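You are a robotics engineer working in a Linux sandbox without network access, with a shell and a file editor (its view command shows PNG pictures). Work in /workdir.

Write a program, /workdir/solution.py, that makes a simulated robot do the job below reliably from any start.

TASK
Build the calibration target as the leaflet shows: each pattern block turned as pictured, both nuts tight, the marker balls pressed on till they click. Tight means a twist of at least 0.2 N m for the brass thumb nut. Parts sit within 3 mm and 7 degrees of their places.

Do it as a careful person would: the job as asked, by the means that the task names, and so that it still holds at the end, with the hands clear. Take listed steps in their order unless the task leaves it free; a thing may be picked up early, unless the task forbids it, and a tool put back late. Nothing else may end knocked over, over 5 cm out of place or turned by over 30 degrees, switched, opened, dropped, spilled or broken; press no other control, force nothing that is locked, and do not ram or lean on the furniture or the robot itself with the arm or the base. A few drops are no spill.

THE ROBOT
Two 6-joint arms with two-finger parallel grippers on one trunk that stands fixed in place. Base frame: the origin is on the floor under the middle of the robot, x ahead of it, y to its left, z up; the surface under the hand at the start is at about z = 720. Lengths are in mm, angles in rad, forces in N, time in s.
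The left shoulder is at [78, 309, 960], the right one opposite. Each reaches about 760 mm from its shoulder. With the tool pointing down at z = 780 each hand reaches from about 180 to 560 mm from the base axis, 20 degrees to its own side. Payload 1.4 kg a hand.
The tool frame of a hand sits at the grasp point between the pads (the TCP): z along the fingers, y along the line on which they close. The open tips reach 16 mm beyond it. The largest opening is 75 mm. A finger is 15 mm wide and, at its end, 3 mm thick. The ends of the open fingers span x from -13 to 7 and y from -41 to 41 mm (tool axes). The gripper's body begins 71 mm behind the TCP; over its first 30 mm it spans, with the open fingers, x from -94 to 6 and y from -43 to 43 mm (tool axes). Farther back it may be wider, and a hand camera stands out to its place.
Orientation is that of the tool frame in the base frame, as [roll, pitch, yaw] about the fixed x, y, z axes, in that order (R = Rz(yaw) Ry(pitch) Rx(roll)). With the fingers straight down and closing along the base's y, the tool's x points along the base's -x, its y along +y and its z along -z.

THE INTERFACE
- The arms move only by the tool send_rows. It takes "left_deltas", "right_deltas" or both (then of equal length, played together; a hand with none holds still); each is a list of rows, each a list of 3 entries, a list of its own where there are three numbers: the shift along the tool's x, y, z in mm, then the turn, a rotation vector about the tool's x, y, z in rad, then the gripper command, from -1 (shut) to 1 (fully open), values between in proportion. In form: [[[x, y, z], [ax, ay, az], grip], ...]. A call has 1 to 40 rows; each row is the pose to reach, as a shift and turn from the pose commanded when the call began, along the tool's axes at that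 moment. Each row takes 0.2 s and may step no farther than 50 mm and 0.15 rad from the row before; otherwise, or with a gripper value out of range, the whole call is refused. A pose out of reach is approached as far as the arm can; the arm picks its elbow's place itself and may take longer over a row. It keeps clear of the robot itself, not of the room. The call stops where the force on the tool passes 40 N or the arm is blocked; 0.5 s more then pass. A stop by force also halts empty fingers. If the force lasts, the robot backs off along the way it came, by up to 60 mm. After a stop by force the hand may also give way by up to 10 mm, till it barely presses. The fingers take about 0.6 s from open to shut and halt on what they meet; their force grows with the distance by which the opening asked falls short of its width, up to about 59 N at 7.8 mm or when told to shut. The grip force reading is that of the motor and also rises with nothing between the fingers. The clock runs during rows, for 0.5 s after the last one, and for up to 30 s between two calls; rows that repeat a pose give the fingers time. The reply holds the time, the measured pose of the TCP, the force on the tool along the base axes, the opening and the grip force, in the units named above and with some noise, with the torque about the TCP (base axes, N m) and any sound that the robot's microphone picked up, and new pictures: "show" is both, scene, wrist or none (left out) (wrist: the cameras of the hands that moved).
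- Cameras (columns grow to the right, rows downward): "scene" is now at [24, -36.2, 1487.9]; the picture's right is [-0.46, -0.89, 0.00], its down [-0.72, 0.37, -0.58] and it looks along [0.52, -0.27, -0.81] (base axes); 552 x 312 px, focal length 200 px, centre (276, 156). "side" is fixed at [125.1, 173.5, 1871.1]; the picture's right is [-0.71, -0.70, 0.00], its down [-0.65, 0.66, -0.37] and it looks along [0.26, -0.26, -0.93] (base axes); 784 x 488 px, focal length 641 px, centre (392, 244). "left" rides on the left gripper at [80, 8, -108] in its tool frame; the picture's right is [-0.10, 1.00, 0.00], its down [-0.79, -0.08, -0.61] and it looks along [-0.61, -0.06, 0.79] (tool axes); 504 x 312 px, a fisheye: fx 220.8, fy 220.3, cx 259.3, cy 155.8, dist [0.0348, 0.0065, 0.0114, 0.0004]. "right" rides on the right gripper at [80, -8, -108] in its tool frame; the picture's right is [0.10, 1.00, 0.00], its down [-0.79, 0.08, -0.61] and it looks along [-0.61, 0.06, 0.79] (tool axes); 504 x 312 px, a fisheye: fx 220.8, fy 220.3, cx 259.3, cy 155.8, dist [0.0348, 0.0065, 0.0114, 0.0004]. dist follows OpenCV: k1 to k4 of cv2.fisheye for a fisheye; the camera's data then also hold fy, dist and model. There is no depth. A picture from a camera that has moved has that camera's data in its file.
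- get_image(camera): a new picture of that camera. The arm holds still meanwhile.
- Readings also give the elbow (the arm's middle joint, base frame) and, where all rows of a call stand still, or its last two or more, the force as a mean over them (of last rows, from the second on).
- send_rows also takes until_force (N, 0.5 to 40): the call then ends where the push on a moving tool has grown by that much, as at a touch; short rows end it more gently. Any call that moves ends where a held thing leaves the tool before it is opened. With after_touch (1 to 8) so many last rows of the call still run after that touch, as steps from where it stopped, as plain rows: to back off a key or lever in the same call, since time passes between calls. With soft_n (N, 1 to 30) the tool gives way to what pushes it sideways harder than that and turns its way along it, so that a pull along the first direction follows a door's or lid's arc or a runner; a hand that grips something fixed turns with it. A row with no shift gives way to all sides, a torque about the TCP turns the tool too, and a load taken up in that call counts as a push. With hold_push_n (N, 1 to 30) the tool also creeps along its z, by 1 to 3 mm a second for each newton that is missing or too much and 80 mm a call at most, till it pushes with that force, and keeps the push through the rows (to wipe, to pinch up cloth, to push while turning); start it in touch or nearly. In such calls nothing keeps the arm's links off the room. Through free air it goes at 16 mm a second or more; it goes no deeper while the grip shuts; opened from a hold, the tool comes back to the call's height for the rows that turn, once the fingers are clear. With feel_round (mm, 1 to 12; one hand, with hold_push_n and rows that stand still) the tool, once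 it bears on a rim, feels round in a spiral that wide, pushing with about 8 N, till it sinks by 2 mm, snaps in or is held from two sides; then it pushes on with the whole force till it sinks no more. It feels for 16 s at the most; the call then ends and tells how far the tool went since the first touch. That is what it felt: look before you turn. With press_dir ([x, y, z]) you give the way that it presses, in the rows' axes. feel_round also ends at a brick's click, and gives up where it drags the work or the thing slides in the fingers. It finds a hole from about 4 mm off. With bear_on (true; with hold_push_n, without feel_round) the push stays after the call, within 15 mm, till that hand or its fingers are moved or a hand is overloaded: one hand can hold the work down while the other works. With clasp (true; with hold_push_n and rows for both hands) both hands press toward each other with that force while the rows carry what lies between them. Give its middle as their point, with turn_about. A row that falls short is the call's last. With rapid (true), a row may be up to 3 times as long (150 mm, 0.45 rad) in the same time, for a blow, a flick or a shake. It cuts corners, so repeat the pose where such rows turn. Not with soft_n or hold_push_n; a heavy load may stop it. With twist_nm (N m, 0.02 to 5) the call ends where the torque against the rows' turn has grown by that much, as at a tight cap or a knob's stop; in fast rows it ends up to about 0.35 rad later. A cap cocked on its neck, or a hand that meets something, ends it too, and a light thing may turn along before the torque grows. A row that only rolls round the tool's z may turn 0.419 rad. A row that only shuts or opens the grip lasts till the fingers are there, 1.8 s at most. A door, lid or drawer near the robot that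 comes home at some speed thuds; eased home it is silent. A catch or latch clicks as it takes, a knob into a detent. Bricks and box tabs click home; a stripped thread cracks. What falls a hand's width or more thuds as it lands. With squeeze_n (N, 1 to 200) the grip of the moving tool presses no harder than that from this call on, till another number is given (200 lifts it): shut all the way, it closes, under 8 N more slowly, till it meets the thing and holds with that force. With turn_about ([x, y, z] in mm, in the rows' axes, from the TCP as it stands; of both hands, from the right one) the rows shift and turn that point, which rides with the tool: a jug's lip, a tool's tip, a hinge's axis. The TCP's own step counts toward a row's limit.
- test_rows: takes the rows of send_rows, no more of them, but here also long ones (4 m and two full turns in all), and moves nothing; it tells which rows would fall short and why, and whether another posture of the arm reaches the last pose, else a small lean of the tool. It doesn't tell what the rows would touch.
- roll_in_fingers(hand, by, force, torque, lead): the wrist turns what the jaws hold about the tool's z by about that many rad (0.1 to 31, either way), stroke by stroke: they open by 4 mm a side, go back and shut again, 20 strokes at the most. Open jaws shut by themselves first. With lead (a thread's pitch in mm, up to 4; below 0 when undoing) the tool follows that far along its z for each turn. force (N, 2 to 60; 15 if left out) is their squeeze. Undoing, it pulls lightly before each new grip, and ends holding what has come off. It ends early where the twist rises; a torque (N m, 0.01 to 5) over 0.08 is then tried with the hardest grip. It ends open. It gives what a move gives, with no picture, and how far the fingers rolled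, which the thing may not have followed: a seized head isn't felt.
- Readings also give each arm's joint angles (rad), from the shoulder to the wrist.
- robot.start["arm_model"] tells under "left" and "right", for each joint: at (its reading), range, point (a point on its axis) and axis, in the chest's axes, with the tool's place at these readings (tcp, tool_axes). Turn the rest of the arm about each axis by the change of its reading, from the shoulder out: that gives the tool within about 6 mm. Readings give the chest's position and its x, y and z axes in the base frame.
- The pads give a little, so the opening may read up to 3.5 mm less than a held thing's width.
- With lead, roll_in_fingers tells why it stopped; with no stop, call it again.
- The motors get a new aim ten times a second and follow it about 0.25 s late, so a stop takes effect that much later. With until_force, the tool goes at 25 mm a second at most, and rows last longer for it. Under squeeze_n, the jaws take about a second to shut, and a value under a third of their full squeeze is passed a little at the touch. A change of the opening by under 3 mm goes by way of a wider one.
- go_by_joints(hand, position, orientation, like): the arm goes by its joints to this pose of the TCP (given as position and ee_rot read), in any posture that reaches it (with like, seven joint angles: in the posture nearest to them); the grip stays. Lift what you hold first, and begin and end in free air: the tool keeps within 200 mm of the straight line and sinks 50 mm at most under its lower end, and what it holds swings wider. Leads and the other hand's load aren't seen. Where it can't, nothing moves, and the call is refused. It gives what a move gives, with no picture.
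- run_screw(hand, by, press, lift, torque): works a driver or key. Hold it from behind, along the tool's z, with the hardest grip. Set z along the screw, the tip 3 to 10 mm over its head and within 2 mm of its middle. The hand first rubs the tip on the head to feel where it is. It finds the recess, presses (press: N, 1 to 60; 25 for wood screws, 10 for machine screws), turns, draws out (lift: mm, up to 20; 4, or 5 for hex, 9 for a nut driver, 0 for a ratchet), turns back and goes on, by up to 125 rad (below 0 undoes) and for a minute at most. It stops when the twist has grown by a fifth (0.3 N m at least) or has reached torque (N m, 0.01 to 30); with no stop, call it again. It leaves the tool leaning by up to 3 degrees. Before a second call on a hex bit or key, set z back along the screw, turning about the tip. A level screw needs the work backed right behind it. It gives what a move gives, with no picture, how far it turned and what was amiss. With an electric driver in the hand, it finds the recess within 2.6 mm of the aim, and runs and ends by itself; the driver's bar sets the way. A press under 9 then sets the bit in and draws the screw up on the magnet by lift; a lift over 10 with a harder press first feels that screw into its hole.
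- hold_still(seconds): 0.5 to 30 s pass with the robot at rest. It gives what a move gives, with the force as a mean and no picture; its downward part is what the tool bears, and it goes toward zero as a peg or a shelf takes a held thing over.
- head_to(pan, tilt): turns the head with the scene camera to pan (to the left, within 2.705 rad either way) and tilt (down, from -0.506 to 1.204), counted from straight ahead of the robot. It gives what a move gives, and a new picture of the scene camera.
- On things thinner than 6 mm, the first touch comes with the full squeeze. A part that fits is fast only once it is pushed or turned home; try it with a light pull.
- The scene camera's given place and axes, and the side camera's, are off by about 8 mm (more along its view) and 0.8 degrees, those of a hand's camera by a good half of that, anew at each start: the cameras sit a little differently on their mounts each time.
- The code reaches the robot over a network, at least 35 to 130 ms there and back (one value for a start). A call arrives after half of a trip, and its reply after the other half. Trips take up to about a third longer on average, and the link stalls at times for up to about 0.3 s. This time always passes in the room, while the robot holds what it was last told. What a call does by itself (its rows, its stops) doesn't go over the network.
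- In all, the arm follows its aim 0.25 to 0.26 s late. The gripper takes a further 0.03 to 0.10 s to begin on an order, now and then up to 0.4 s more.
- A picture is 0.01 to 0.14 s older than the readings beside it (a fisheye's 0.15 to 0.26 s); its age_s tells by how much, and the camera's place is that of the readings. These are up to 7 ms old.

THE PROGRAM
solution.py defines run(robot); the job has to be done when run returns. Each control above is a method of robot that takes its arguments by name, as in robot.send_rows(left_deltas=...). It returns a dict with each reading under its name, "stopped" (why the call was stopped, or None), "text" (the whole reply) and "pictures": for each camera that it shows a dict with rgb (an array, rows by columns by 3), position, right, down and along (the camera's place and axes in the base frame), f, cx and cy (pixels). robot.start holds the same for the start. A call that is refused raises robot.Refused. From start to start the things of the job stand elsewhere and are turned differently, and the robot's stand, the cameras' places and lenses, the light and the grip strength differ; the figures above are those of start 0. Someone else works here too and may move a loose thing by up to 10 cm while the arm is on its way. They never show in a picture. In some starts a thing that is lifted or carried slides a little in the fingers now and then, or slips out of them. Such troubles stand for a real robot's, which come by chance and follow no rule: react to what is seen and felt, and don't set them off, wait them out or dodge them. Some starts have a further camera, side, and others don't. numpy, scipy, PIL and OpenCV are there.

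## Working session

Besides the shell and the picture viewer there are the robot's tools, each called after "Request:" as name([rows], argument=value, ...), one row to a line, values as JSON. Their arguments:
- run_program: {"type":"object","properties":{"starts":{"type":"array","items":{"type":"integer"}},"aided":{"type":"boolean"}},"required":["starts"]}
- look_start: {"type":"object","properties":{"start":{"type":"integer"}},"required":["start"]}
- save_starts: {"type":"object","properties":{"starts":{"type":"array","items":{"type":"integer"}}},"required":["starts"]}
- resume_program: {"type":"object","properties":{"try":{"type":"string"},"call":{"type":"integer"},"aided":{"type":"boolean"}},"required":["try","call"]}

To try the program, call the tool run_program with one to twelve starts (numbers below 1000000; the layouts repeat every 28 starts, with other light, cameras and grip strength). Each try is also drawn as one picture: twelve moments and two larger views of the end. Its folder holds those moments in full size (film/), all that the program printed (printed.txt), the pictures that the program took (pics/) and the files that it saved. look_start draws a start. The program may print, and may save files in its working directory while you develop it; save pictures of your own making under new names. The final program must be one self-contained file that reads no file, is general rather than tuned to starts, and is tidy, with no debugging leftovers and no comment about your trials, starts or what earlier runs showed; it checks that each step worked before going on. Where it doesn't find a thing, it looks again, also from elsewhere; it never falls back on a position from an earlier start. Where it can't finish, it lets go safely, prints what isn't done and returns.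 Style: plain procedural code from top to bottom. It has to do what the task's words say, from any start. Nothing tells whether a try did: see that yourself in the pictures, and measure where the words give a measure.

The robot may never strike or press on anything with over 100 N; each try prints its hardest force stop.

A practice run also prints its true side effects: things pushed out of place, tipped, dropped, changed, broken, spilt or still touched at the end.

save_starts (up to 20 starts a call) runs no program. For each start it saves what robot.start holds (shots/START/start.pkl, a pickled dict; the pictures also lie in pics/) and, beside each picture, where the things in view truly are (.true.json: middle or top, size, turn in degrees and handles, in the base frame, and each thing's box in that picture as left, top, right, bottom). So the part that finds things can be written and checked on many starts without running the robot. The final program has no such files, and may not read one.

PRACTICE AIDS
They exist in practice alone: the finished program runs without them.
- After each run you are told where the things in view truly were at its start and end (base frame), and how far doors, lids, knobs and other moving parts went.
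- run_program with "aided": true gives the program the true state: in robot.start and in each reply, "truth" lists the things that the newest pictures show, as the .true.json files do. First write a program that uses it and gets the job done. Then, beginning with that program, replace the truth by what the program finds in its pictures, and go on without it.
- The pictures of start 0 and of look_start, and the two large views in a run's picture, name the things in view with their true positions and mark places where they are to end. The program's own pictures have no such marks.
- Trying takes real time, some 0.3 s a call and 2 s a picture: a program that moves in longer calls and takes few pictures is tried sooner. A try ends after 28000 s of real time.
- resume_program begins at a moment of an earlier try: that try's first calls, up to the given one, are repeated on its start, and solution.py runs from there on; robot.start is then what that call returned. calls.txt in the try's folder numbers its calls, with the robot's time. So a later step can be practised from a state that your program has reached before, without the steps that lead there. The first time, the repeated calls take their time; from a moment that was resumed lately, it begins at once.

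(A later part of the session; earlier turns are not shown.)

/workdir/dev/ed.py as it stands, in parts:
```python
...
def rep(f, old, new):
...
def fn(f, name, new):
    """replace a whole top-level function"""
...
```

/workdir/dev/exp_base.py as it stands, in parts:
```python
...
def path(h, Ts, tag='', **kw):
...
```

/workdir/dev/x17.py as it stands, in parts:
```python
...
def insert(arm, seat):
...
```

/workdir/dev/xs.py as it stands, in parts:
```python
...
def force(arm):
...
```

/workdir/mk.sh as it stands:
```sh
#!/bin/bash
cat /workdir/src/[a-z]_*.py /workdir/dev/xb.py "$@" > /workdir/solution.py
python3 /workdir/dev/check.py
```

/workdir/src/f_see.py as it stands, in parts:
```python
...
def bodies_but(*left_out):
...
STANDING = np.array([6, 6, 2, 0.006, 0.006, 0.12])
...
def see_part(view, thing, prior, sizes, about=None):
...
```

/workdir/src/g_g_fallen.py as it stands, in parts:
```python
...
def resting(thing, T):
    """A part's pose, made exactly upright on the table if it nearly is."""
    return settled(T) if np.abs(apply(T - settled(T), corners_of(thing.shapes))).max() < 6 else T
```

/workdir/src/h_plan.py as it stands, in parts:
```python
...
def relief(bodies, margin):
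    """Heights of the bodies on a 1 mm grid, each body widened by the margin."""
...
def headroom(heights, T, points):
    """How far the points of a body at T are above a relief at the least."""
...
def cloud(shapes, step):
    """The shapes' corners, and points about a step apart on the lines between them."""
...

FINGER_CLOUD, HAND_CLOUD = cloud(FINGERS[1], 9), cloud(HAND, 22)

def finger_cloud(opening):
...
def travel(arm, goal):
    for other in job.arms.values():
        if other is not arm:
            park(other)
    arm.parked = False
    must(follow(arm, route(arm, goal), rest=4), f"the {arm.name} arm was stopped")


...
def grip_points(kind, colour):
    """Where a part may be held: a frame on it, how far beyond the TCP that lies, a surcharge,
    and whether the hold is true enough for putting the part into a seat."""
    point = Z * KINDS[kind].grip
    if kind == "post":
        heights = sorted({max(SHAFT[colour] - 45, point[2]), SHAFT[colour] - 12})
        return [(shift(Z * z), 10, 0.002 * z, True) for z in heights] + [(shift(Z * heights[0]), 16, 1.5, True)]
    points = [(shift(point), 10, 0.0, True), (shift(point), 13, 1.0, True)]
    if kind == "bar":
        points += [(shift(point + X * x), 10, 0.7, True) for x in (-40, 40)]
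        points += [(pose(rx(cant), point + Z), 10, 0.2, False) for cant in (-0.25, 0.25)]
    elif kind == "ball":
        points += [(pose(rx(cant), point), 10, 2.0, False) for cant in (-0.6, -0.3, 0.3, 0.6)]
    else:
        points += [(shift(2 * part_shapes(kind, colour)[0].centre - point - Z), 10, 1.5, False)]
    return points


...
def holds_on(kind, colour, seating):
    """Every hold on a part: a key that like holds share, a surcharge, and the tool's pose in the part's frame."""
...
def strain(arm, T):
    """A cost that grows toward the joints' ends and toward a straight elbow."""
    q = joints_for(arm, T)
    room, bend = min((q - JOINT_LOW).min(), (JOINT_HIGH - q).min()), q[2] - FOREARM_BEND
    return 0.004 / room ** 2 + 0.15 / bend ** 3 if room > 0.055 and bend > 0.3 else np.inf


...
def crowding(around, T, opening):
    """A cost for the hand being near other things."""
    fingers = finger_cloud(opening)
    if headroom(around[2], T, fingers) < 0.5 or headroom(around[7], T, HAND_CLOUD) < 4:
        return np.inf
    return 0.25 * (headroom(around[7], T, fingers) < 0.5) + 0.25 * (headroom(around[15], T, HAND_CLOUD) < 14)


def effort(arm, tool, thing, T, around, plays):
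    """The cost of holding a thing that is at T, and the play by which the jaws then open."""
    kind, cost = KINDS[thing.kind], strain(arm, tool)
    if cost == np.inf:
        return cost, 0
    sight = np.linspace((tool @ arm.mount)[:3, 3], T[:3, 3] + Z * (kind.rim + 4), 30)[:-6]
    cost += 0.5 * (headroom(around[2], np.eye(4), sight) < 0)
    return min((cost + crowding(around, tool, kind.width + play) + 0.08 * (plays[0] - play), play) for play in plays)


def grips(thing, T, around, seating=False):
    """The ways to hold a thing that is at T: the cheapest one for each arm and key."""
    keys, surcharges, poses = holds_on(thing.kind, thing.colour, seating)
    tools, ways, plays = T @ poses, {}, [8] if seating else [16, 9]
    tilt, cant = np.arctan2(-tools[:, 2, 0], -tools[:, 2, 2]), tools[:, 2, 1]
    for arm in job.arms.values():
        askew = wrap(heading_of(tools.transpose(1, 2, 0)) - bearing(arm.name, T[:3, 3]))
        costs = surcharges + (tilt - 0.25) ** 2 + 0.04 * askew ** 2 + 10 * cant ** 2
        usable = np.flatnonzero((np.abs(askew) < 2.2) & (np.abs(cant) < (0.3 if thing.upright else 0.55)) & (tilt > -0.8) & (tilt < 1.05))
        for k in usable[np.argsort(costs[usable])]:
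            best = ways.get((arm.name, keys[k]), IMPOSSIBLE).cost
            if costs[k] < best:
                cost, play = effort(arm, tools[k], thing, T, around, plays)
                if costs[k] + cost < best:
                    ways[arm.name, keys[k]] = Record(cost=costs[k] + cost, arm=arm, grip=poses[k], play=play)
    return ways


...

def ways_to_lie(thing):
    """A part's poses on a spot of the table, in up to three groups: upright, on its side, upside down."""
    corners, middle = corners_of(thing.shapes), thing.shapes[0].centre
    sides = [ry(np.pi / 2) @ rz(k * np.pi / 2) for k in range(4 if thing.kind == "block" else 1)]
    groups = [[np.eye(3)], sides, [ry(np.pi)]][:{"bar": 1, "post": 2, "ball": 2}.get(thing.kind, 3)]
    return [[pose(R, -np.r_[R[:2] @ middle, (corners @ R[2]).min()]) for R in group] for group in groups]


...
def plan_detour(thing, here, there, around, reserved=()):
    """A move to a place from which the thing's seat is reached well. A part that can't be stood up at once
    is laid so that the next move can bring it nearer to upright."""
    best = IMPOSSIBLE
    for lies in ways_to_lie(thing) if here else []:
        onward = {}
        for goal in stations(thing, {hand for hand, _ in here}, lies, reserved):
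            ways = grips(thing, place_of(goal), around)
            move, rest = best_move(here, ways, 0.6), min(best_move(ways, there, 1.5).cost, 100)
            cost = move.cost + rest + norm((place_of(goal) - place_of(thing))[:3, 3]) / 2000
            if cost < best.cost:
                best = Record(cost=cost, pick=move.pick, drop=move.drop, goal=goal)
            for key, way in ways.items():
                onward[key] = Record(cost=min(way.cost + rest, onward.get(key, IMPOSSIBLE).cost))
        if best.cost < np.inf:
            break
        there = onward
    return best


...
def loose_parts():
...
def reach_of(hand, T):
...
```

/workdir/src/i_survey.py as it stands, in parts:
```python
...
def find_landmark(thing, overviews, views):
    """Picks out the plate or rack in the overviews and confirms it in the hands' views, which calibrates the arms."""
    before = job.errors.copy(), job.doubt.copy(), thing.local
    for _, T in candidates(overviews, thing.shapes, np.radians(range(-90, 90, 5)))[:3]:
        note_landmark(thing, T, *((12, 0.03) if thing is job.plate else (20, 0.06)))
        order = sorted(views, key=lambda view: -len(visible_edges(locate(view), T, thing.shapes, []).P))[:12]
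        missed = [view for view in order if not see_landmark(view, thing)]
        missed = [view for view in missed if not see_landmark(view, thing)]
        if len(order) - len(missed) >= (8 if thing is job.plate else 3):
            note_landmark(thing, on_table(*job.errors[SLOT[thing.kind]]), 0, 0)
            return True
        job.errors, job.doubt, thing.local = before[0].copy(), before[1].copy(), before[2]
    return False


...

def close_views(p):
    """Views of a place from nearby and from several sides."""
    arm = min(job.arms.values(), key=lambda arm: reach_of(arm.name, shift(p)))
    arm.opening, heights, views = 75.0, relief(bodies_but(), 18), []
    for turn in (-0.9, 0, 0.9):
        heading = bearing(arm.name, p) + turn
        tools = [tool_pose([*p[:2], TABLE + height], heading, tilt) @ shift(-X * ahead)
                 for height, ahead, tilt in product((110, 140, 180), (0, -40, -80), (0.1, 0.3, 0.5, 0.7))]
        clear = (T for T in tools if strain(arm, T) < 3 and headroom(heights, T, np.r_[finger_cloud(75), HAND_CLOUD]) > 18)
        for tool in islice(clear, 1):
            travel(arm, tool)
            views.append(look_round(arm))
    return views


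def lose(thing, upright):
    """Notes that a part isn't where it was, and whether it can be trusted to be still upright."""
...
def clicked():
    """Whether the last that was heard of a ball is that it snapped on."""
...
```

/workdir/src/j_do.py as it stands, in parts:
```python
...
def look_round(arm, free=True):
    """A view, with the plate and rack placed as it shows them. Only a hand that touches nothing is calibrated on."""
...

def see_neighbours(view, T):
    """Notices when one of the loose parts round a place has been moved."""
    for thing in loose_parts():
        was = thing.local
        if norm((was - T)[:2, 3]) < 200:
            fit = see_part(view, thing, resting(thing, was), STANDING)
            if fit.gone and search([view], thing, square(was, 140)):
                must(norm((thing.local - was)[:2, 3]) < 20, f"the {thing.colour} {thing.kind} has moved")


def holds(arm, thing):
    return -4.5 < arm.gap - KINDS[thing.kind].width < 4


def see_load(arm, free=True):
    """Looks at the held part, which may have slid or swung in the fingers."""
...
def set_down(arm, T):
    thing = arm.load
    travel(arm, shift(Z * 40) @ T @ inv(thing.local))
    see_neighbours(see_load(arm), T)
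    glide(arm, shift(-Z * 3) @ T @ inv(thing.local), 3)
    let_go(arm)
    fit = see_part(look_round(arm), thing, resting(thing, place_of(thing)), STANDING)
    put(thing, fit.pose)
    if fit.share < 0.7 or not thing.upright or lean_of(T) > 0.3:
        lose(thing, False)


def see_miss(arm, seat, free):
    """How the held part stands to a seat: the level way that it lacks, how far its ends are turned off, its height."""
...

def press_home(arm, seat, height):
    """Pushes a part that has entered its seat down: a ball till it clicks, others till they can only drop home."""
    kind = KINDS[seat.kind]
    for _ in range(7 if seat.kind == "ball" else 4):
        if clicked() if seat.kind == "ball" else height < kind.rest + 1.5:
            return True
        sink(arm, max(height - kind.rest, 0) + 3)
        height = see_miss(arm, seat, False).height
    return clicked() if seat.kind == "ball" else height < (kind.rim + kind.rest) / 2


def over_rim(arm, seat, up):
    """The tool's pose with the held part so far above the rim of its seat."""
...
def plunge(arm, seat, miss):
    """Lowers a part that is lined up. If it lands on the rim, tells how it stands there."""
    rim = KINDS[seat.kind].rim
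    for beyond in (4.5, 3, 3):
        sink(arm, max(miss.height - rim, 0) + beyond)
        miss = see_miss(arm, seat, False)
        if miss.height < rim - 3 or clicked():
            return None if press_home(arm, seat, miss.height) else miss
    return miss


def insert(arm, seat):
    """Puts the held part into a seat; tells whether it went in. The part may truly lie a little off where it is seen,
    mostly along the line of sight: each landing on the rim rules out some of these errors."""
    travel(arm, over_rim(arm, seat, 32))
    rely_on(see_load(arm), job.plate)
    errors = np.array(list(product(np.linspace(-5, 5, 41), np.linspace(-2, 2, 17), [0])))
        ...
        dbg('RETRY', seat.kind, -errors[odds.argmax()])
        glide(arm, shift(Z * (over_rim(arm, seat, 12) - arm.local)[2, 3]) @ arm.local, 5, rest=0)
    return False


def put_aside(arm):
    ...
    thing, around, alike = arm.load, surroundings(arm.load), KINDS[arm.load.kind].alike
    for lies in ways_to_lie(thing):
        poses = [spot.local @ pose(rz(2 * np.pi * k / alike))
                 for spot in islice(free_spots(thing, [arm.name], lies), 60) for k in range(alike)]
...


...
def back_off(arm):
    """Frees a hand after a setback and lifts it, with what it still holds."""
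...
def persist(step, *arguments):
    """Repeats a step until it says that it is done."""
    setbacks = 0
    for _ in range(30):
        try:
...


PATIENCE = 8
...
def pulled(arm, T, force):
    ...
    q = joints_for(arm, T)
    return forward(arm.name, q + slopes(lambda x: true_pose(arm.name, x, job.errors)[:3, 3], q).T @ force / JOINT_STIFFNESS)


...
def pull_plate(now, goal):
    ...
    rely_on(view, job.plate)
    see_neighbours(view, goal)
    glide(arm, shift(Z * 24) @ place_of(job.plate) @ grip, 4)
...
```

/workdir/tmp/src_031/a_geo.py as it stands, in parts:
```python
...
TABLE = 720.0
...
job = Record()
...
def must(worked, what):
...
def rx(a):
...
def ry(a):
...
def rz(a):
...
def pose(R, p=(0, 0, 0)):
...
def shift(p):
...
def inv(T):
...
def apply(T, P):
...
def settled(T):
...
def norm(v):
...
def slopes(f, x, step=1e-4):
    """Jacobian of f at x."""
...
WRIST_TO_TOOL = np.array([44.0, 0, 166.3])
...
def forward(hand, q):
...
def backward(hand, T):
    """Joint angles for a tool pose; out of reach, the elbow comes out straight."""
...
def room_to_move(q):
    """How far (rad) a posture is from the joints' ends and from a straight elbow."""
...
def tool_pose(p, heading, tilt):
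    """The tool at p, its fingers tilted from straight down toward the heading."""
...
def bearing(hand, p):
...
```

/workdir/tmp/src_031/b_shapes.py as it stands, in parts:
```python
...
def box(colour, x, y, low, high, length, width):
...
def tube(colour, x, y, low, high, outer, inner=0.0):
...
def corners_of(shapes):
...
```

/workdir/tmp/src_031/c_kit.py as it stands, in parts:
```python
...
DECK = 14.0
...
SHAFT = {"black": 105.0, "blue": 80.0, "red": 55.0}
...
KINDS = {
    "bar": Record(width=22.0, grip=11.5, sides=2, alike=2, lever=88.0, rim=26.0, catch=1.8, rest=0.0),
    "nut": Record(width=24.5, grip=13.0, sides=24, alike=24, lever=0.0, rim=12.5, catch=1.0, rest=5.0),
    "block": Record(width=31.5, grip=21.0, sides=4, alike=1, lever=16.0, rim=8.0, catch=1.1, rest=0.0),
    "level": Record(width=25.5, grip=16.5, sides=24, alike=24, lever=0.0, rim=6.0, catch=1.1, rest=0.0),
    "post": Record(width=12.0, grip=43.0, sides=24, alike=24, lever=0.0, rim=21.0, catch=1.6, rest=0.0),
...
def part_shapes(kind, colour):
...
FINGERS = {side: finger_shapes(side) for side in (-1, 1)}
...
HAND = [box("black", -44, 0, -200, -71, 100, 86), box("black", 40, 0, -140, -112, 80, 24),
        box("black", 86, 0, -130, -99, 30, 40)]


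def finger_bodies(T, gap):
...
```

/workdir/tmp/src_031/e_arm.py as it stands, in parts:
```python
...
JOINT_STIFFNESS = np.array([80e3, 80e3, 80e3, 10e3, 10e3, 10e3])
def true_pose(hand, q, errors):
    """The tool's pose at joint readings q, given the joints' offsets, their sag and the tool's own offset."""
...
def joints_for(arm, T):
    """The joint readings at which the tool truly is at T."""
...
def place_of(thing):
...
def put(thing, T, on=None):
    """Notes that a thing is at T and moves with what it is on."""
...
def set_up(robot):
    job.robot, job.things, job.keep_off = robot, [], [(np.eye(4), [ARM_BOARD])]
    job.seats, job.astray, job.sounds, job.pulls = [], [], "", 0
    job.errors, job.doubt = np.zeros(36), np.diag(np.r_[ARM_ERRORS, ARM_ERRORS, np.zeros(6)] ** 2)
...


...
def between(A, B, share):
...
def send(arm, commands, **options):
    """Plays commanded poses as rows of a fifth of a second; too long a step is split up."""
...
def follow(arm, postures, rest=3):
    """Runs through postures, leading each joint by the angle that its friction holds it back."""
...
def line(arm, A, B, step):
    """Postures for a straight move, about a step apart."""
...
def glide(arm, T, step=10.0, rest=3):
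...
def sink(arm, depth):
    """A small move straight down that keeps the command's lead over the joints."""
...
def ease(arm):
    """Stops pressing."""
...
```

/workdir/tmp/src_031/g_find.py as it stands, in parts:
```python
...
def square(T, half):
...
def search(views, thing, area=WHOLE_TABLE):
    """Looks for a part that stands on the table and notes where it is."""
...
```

```bash
cd /workdir && cp -r src tmp/src_032 && cat > tmp/e1.py <<'EOF'
import sys; sys.path.insert(0,'dev')
from ed import rep, fn
# 1 ball press
fn('e','sink','''
def give(arm, q, force):
    """By how much the command must lead the soft joints for the tool to press with a force."""
    return slopes(lambda x: true_pose(arm.name, x, job.errors)[:3, 3], q).T @ force / JOINT_STIFFNESS


def nudge(arm, way, push=0.0):
    """A small move that keeps the command's lead over the joints, and adds so much to the push straight down."""
    T = forward(arm.name, backward(arm.name, shift(way) @ arm.command) + give(arm, arm.joints, -Z * push))
    shares = np.linspace(0, 1, int(norm((T - arm.command)[:3, 3]) / 2) + 2)[1:]
    must(send(arm, [between(arm.command, T, share) for share in shares] + [T] * 3), f"the {arm.name} hand was stopped")
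''')
rep('j','''    return forward(arm.name, q + slopes(lambda x: true_pose(arm.name, x, job.errors)[:3, 3], q).T @ force / JOINT_STIFFNESS)''',
'''    return forward(arm.name, q + give(arm, q, force))''')
fn('j','press_home','''
def press_home(arm, seat, miss):
    """Pushes a part that has entered its seat down till it can only drop home."""
    kind = KINDS[seat.kind]
    for _ in range(4):
        if miss.height < kind.rest + 1.5:
            break
        nudge(arm, -Z * (miss.height - kind.rest + 3))
        miss = see_miss(arm, seat, False)
    return miss.height < (kind.rim + kind.rest) / 2


def snap_on(arm, seat, miss):
    """Presses a ball that is on its pin straight down, harder and harder, till it clicks."""
    for _ in range(7):
        if clicked():
            return True
        nudge(arm, 0.5 * miss.way - Z * max(miss.height, 0), 1.8)
        miss = see_miss(arm, seat, False)
    ease(arm)
    return clicked()
''')
rep('j','''        sink(arm, max(miss.height - rim, 0) + beyond)''','''        nudge(arm, -Z * (max(miss.height - rim, 0) + beyond))''')
rep('j','''            return None if press_home(arm, seat, miss.height) else miss''','''            return None if (snap_on if seat.kind == "ball" else press_home)(arm, seat, miss) else miss''')
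rep('j','''        glide(arm, shift(Z * (over_rim(arm, seat, 12) - arm.local)[2, 3]) @ arm.local, 5, rest=0)
''','''        low = arm.local
        glide(arm, shift(Z * (over_rim(arm, seat, 7) - low)[2, 3]) @ low, 4, rest=1)
        if clicked():
            glide(arm, low, 2)
            return True
''')
# 2 mishaps, reach of approach, wrist
rep('e','''job.seats, job.astray, job.sounds, job.pulls = [], [], "", 0''','''job.seats, job.astray, job.mishaps, job.sounds, job.pulls = [], [], [], "", 0''')
rep('h','''    arm.parked = False
    must(follow''','''    arm.parked, job.bound = False, goal
    must(follow''')
rep('h','''if room > 0.055 and bend > 0.3 else np.inf''','''if room > 0.055 and bend > 0.3 and abs(q[4]) < 1.25 else np.inf''')
rep('h','''FINGER_CLOUD, HAND_CLOUD = cloud(FINGERS[1], 9), cloud(HAND, 22)''','''FINGER_CLOUD, HAND_CLOUD, WRIST_CLOUD = cloud(FINGERS[1], 9), cloud(HAND, 22), cloud(WRIST_ROOM, 25)''')
rep('c','''        box("black", 86, 0, -130, -99, 30, 40)]
''','''        box("black", 86, 0, -130, -99, 30, 40)]
WRIST_ROOM = [tube("black", 0, 0, -35, -34, 170)]
''')
rep('h','''        return np.inf
    return 0.25 *''','''        return np.inf
    if T[2, 0] > 0.3 and headroom(around[15], shift(apply(T, -WRIST_TO_TOOL)), WRIST_CLOUD) < 0:
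        return np.inf
    return 0.25 *''')
fn('h','effort','''
def effort(arm, tool, thing, T, around, plays):
    """The cost of holding a thing that is at T, and the play by which the jaws then open.
    It is higher near the poses at which the present step has gone wrong."""
    kind, cost = KINDS[thing.kind], strain(arm, tool)
    if cost == np.inf:
        return cost, 0
    cost, play = min((cost + crowding(around, tool, kind.width + play) + 0.08 * (plays[0] - play), play) for play in plays)
    if cost == np.inf or room_to_move(joints_for(arm, shift(Z * 35) @ tool)) < 0.01:
        return np.inf, 0
    sight = np.linspace((tool @ arm.mount)[:3, 3], T[:3, 3] + Z * (kind.rim + 4), 30)[:-6]
    cost += 0.5 * (headroom(around[2], np.eye(4), sight) < 0)
    for other in job.mishaps:
        cost += 0.6 * np.exp(-norm((tool - other)[:2, 3] / 40) ** 2 - 8 * np.sum((tool - other)[:3, :3] ** 2))
    return cost, play
''')
rep('j','''    setbacks = 0
    for _ in range(30):''','''    job.mishaps = []
    for _ in range(30):''')
rep('j','''            for arm in job.arms.values():
                back_off(arm)
            setbacks += 1
            if setbacks == PATIENCE:''','''            for arm in job.arms.values():
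                back_off(arm)
            job.mishaps.append(job.bound)
            if len(job.mishaps) == PATIENCE:''')
# 3 neighbours
fn('j','see_neighbours','''
def see_neighbours(view, T):
    """Places the loose parts round a place as a view shows them; tells whether they all are about where they were."""
    moves = [0]
    for thing in loose_parts():
        was = thing.local
        if norm((was - T)[:2, 3]) < 200:
            fit = see_part(view, thing, resting(thing, was), STANDING)
            if fit.good and fit.share > 0.8:
                put(thing, resting(thing, fit.pose))
            elif fit.gone:
                search([view], thing, square(was, 140))
            moves.append(norm((thing.local - was)[:2, 3]))
    return max(moves) < 20
''')
rep('j','''    see_neighbours(view, T)
    glide''','''    must(see_neighbours(view, T), "a part has moved")
    glide''')
rep('j','''    see_neighbours(see_load(arm), T)
    glide(arm, shift(-Z * 3) @ T @ inv(thing.local), 3)''','''    must(see_neighbours(see_load(arm), T), "a part has moved")
    follow(arm, line(arm, arm.local, shift(-Z * 3) @ T @ inv(thing.local), 3))''')
rep('j','''    see_neighbours(view, goal)''','''    must(see_neighbours(view, goal), "a part has moved")''')
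# 4 last resort
fn('h','ways_to_lie','''
def laid(thing, R):
    """A part's pose, so turned, on a spot of the table."""
    return pose(R, -np.r_[R[:2] @ thing.shapes[0].centre, (corners_of(thing.shapes) @ R[2]).min()])


def ways_to_lie(thing):
    """A part's poses on a spot of the table, in up to three groups: upright, on its side, upside down."""
    sides = [ry(-1.38 if thing.kind == "ball" else -np.pi / 2) @ rz(k * np.pi / 2) for k in range(4 if thing.kind == "block" else 1)]
    groups = [[np.eye(3)], sides, [ry(np.pi)]][:{"bar": 1, "post": 2, "ball": 2}.get(thing.kind, 3)]
    return [[laid(thing, R) for R in group] for group in groups]
''')
rep('j','''    for lies in ways_to_lie(thing):
        poses''','''    for lies in ways_to_lie(thing) + [[laid(thing, place_of(thing)[:3, :3])]]:
        poses''')
# 5
rep('i','''>= (8 if thing is job.plate else 3)''','''>= (5 if thing is job.plate else 3)''')
# 7
rep('src/g_g_fallen.py','''    """A part's pose, made exactly upright on the table if it nearly is."""
    return settled(T) if np.abs(apply(T - settled(T), corners_of(thing.shapes))).max() < 6 else T
''','''    """A part's pose, made to lie exactly on the table or on the plate's deck if it nearly does."""
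    flats = (shift(Z * floor) @ settled(T @ inv(lie)) @ lie for floor in (0, DECK) for lie in sum(ways_to_lie(thing), []))
    return next((flat for flat in flats if np.abs(apply(T - flat, corners_of(thing.shapes))).max() < 6), T)
''')
rep('h','''        if best.cost < np.inf:
            break
        there = onward''','''        if best.cost < (np.inf if thing.upright else 3.5):
            break
        there = onward''')
rep('h','''        return [(shift(Z * z), 10, 0.002 * z, True) for z in heights] + [(shift(Z * heights[0]), 16, 1.5, True)]
''','''        points = [(shift(Z * z), 10, 0.002 * z, True) for z in heights] + [(shift(Z * heights[0]), 16, 1.5, True)]
        return points + [(shift(Z * z), 10, 1.5, False) for z in (10, 26)]
''')
# 8
fn('i','close_views','''
def close_views(p):
    """Slanting views of a place from nearby and from several sides."""
    arm = min(job.arms.values(), key=lambda arm: reach_of(arm.name, shift(p)))
    arm.opening, heights, views = 75.0, relief(bodies_but(), 18), []
    for turn in (-1.3, 0, 1.3):
        tools = [tool_pose([*p[:2], TABLE + 20], bearing(arm.name, p) + turn * share, tilt)
                 @ shift(-arm.mount[:3, 3] - ry(-0.38) @ Z * distance)
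                 for share, distance, tilt in product((1, 0.6, 0.3), (190, 230, 280, 330), (0.4, 0.2, 0.6, 0))]
        clear = (T for T in tools if strain(arm, T) < 3 and headroom(heights, T, np.r_[finger_cloud(75), HAND_CLOUD]) > 30)
        for tool in islice(clear, 1):
            travel(arm, tool)
            views.append(look_round(arm))
            see_neighbours(views[-1], shift(p))
    return views
''')
EOF
python3 tmp/e1.py && ./mk.sh && grep -n "sink" src/*.py dev/x*.py dev/dry*.py | head; cat dev/dry.py
```

```text
unused ['finger_shapes', 'os', 'sys']
attributes never set {'uniform', 'choice', 'keep', 'default_rng'}
exec(open('dev/lib.py').read())
def world(s):
    set_up(Record(start=pickle.load(open(f'shots/{s}/start.pkl','rb')))); P,K,tr=lay[s]
    job.plate=new_thing('plate','plate'); note_landmark(job.plate,P,0,0); job.rack=new_thing('rack','wood'); note_landmark(job.rack,K,0,0)
    job.keep_off.append((P,LEAFLET))
    for k,c in enumerate(["black", "blue", "blue", "red", "red"]):
        put(new_thing('post',c),K@shift([RACK_ROW,(k-2)*RACK_PITCH,RACK_TOP]),job.rack); put(new_thing('ball','pearl'),K@shift([-RACK_ROW,(k-2)*RACK_PITCH,RACK_TOP]),job.rack)
    for t in tr:
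        c = t['name'].split()[0]; T = on_table(*t['centre'][:2], np.radians(t['yaw'] + 90))
        k=('block',c) if 'block' in t['name'] else {'striped':('bar','white'),'round':('level','lime'),'brass':('nut','brass')}.get(c)
        if k: put(new_thing(*k),T)
    ys=np.concatenate([apply(place_of(t),t.footprint)[:,1] for t in job.things]); job.kit_span=ys.min(),ys.max()
def tl(T): return round(np.degrees(np.arccos(-T[2,2])))
def tl(T): return round(np.degrees(np.arctan2(-T[2,0],-T[2,2])))
if __name__=='__main__':
  for s in [int(a) for a in sys.argv[1:]]:
    t0=time.time(); world(s); seats=job.seats=leaflet_steps(); W=work_place(seats); now=place_of(job.plate); way=swept(now,W)
    out=[f'{s}: {lay[s][0][0,3]:.0f},{lay[s][0][1,3]:.0f}->{W[0,3]:.0f},{W[1,3]:.0f}']
    for seat in seats:
        t=seat.part
        if any(t is o for o in in_the_way(now,W)):
            ar=surroundings(t); m=plan_detour(t,grips(t,place_of(t),ar),grips(t,W@seat.local,surroundings(*job.things),True),ar,[swept(now,W,14)])
            out.append(f'{t.kind[:2]}{m.cost:.0f}')
            if m.cost<np.inf: put(t,m.goal.local)
    put(job.plate,W); out.append('|')
    for seat in seats:
        t=seat.part
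        for k in range(4):
            m=plan_move(t,seat)
            if t.on is None and min(reach_of(h,place_of(t)) for h in SIDE)>480 and (m.cost==np.inf or m.pick.cost>1.4):
                r=plan_rake(t)
                if r.cost<(np.inf if m.cost==np.inf else -.5):
                    q=joints_for(r.arm,place_of(t)@r.grip); out.append(f'RAKE{t.kind}({r.cost:.1f},{norm(r.way):.0f},t{np.arccos(-(place_of(t)@r.grip)[2,2]):.1f},q{np.round(q,1)})'); put(t,shift(r.way)@place_of(t)); continue
            if m.cost==np.inf: out.append('FAIL'+t.kind); break
            tilt=tl(place_of(t)@m.pick.grip)
            if m.goal is not seat or m.cost>1.5 or not 0<=tilt<40: out.append(f'{t.kind[:2]}{tilt}'+('' if m.goal is seat else '>')+(f'({m.cost:.1f})' if m.cost>1.5 else ''))
            if m.goal is seat: break
            put(t,place_of(m.goal),m.goal.on)
        put(t,place_of(seat),job.plate); seat.filled=True
        if t.kind=='nut':
            a,f,l=widest_stroke(seat)
            if f-l<2.5: out.append(f'[{f-l:.1f}]')
    print(*out,round(time.time()-t0),flush=True)
```

```bash
cd /workdir && cat > tmp/e2.py <<'EOF'
import sys; sys.path.insert(0,'dev')
from ed import rep, fn
fn('h','grip_points','''
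def grip_points(kind, colour):
    """Where a part may be held: a frame on it, how far beyond the TCP that lies, a surcharge, and the hold's grade."""
    point = Z * KINDS[kind].grip
    if kind == "post":
        heights = sorted({max(SHAFT[colour] - 45, point[2]), SHAFT[colour] - 12})
        points = [(shift(Z * z), 10, 0.002 * z, FOR_SEATING) for z in heights] + [(shift(Z * heights[0]), 16, 1.5, FOR_SEATING)]
        return points + [(shift(Z * z), 10, 1.5, FOR_FALLEN) for z in (10, 26)]
    points = [(shift(point), 10, 0.0, FOR_SEATING), (shift(point), 13, 1.0, FOR_SEATING)]
    if kind == "bar":
        points += [(shift(point + X * x), 10, 0.7, FOR_SEATING) for x in (-40, 40)]
        points += [(pose(rx(cant), point + Z), 10, 0.2, FOR_MOVING) for cant in (-0.25, 0.25)]
    elif kind == "ball":
        points += [(pose(rx(cant), point), 10, 2.0, FOR_FALLEN) for cant in (-0.6, -0.3, 0.3, 0.6)]
    else:
        points += [(shift(2 * part_shapes(kind, colour)[0].centre - point - Z), 10, 1.5, FOR_FALLEN)]
    return points
''')
rep('h','''IMPOSSIBLE = Record(cost=np.inf)
''','''IMPOSSIBLE = Record(cost=np.inf)
FOR_SEATING, FOR_MOVING, FOR_FALLEN = range(3)
''')
rep('h','''def holds_on(kind, colour, seating):''','''def holds_on(kind, colour, purpose):''')
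rep('h','''((frame, depth, surcharge, true), step)''','''((frame, depth, surcharge, grade), step)''')
rep('h','''if true or not seating]''','''if grade <= purpose]''')
rep('h','''    keys, surcharges, poses = holds_on(thing.kind, thing.colour, seating)
''','''    purpose = FOR_SEATING if seating else FOR_MOVING if thing.upright else FOR_FALLEN
    keys, surcharges, poses = holds_on(thing.kind, thing.colour, purpose)
''')
EOF
python3 tmp/e2.py && ./mk.sh && export OMP_NUM_THREADS=1 OPENBLAS_NUM_THREADS=1 && (timeout 570 python3 dev/dry.py 0 1 2 3 4 5 6 7 8 9 10 11 12 13 > tmp/dry_a.txt 2>&1 & timeout 570 python3 dev/dry.py 14 15 16 17 18 19 20 21 22 23 24 25 26 27 > tmp/dry_b.txt 2>&1; wait); cut -c1-230 tmp/dry_a.txt tmp/dry_b.txt
```

```text
unused ['finger_shapes', 'os', 'sys']
attributes never set {'uniform', 'default_rng', 'keep', 'choice'}
0: 546,-96->425,-120 ba0 nu0 bl0 bl0 | bl41 po33> po25> ba16> ba41 ba41 79
1: 538,16->425,0 bl0 bl0 bl0 | bl25> po41 ba41 45
2: 562,78->425,15 ba0 bl0 bl0 | bl49> ba41 37
3: 536,-104->425,-135 ba0 bl0 le0 | bl25> po25> po25> ba41 68
4: 542,-64->425,0 ba0 bl0 le0 | bl25> po41 ba41 50
5: 590,-98->425,-60 ba0 nu0 bl0 | bl41 po25> po41 49
6: 620,-88->425,-45 ba0 bl0 bl0 | bl41> le41 po41 ba16> 52
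7: 526,-98->425,-60 bl0 | ba0>(1.9) bl25> po25> po41 ba41 36
8: 584,-52->425,-45 ba0 bl0 bl0 | le41 po41 51
9: 638,20->425,0 bl0 bl0 | RAKEnut(-1.2,120,t1.2,q[-0.1  1.6  0.7 -0.3  0.3  1.7]) nu41 bl33> RAKEblock(-2.4,120,t1.1,q[ 0.   1.3  1.2 -0.4 -0.3 -1.7]) bl33> RAKElevel(-1.7,120,t1.2,q[ 0.1  1.4  1.1 -0.4  0.6  1.9]) po41 ba41 45
10: 552,58->425,45 ba0 bl0 | bl8> 36
14: 538,-138->425,-150 ba0 le0 | po49 po33> ba41 50
15: 582,-116->425,-60 ba0 nu0 bl0 le0 | po25> po41 ba41 60
16: 522,-8->425,-15 bl0 bl0 | bl0> po41 ba41 29
17: 578,-44->425,-60 bl0 bl0 bl0 | ba0>(1.7) bl41 po25> po41 51
18: 600,-94->425,-135 ba0 nu0 bl0 | bl41> le49(1.6) po25> po25> ba41 67
19: 620,-102->425,-60 ba0 bl0 le0 | RAKEnut(-2.8,120,t1.1,q[-0.3  1.4  1.  -0.3 -0.1 -1.6]) nu49 bl25> po25> po41 ba41 54
20: 540,-46->425,-15 ba0 | po41 22
21: 592,-142->425,-165 ba0 bl0 bl0 bl0 | po41 po41 ba41 52
22: 554,-8->425,-15 ba0 bl0 | bl16> po41 ba41 41
23: 632,-4->425,-15 ba0 bl0 | bl33> RAKEblock(-1.4,120,t1.2,q[ 0.1  1.3  1.2 -0.5  0.6  1.9]) bl41> bl49> po41 ba41 53
24: 616,52->425,30 ba0 bl0 le0 | 37
25: 588,52->425,15 ba0 nu0 bl0 | bl41 le41 ba41 52
```

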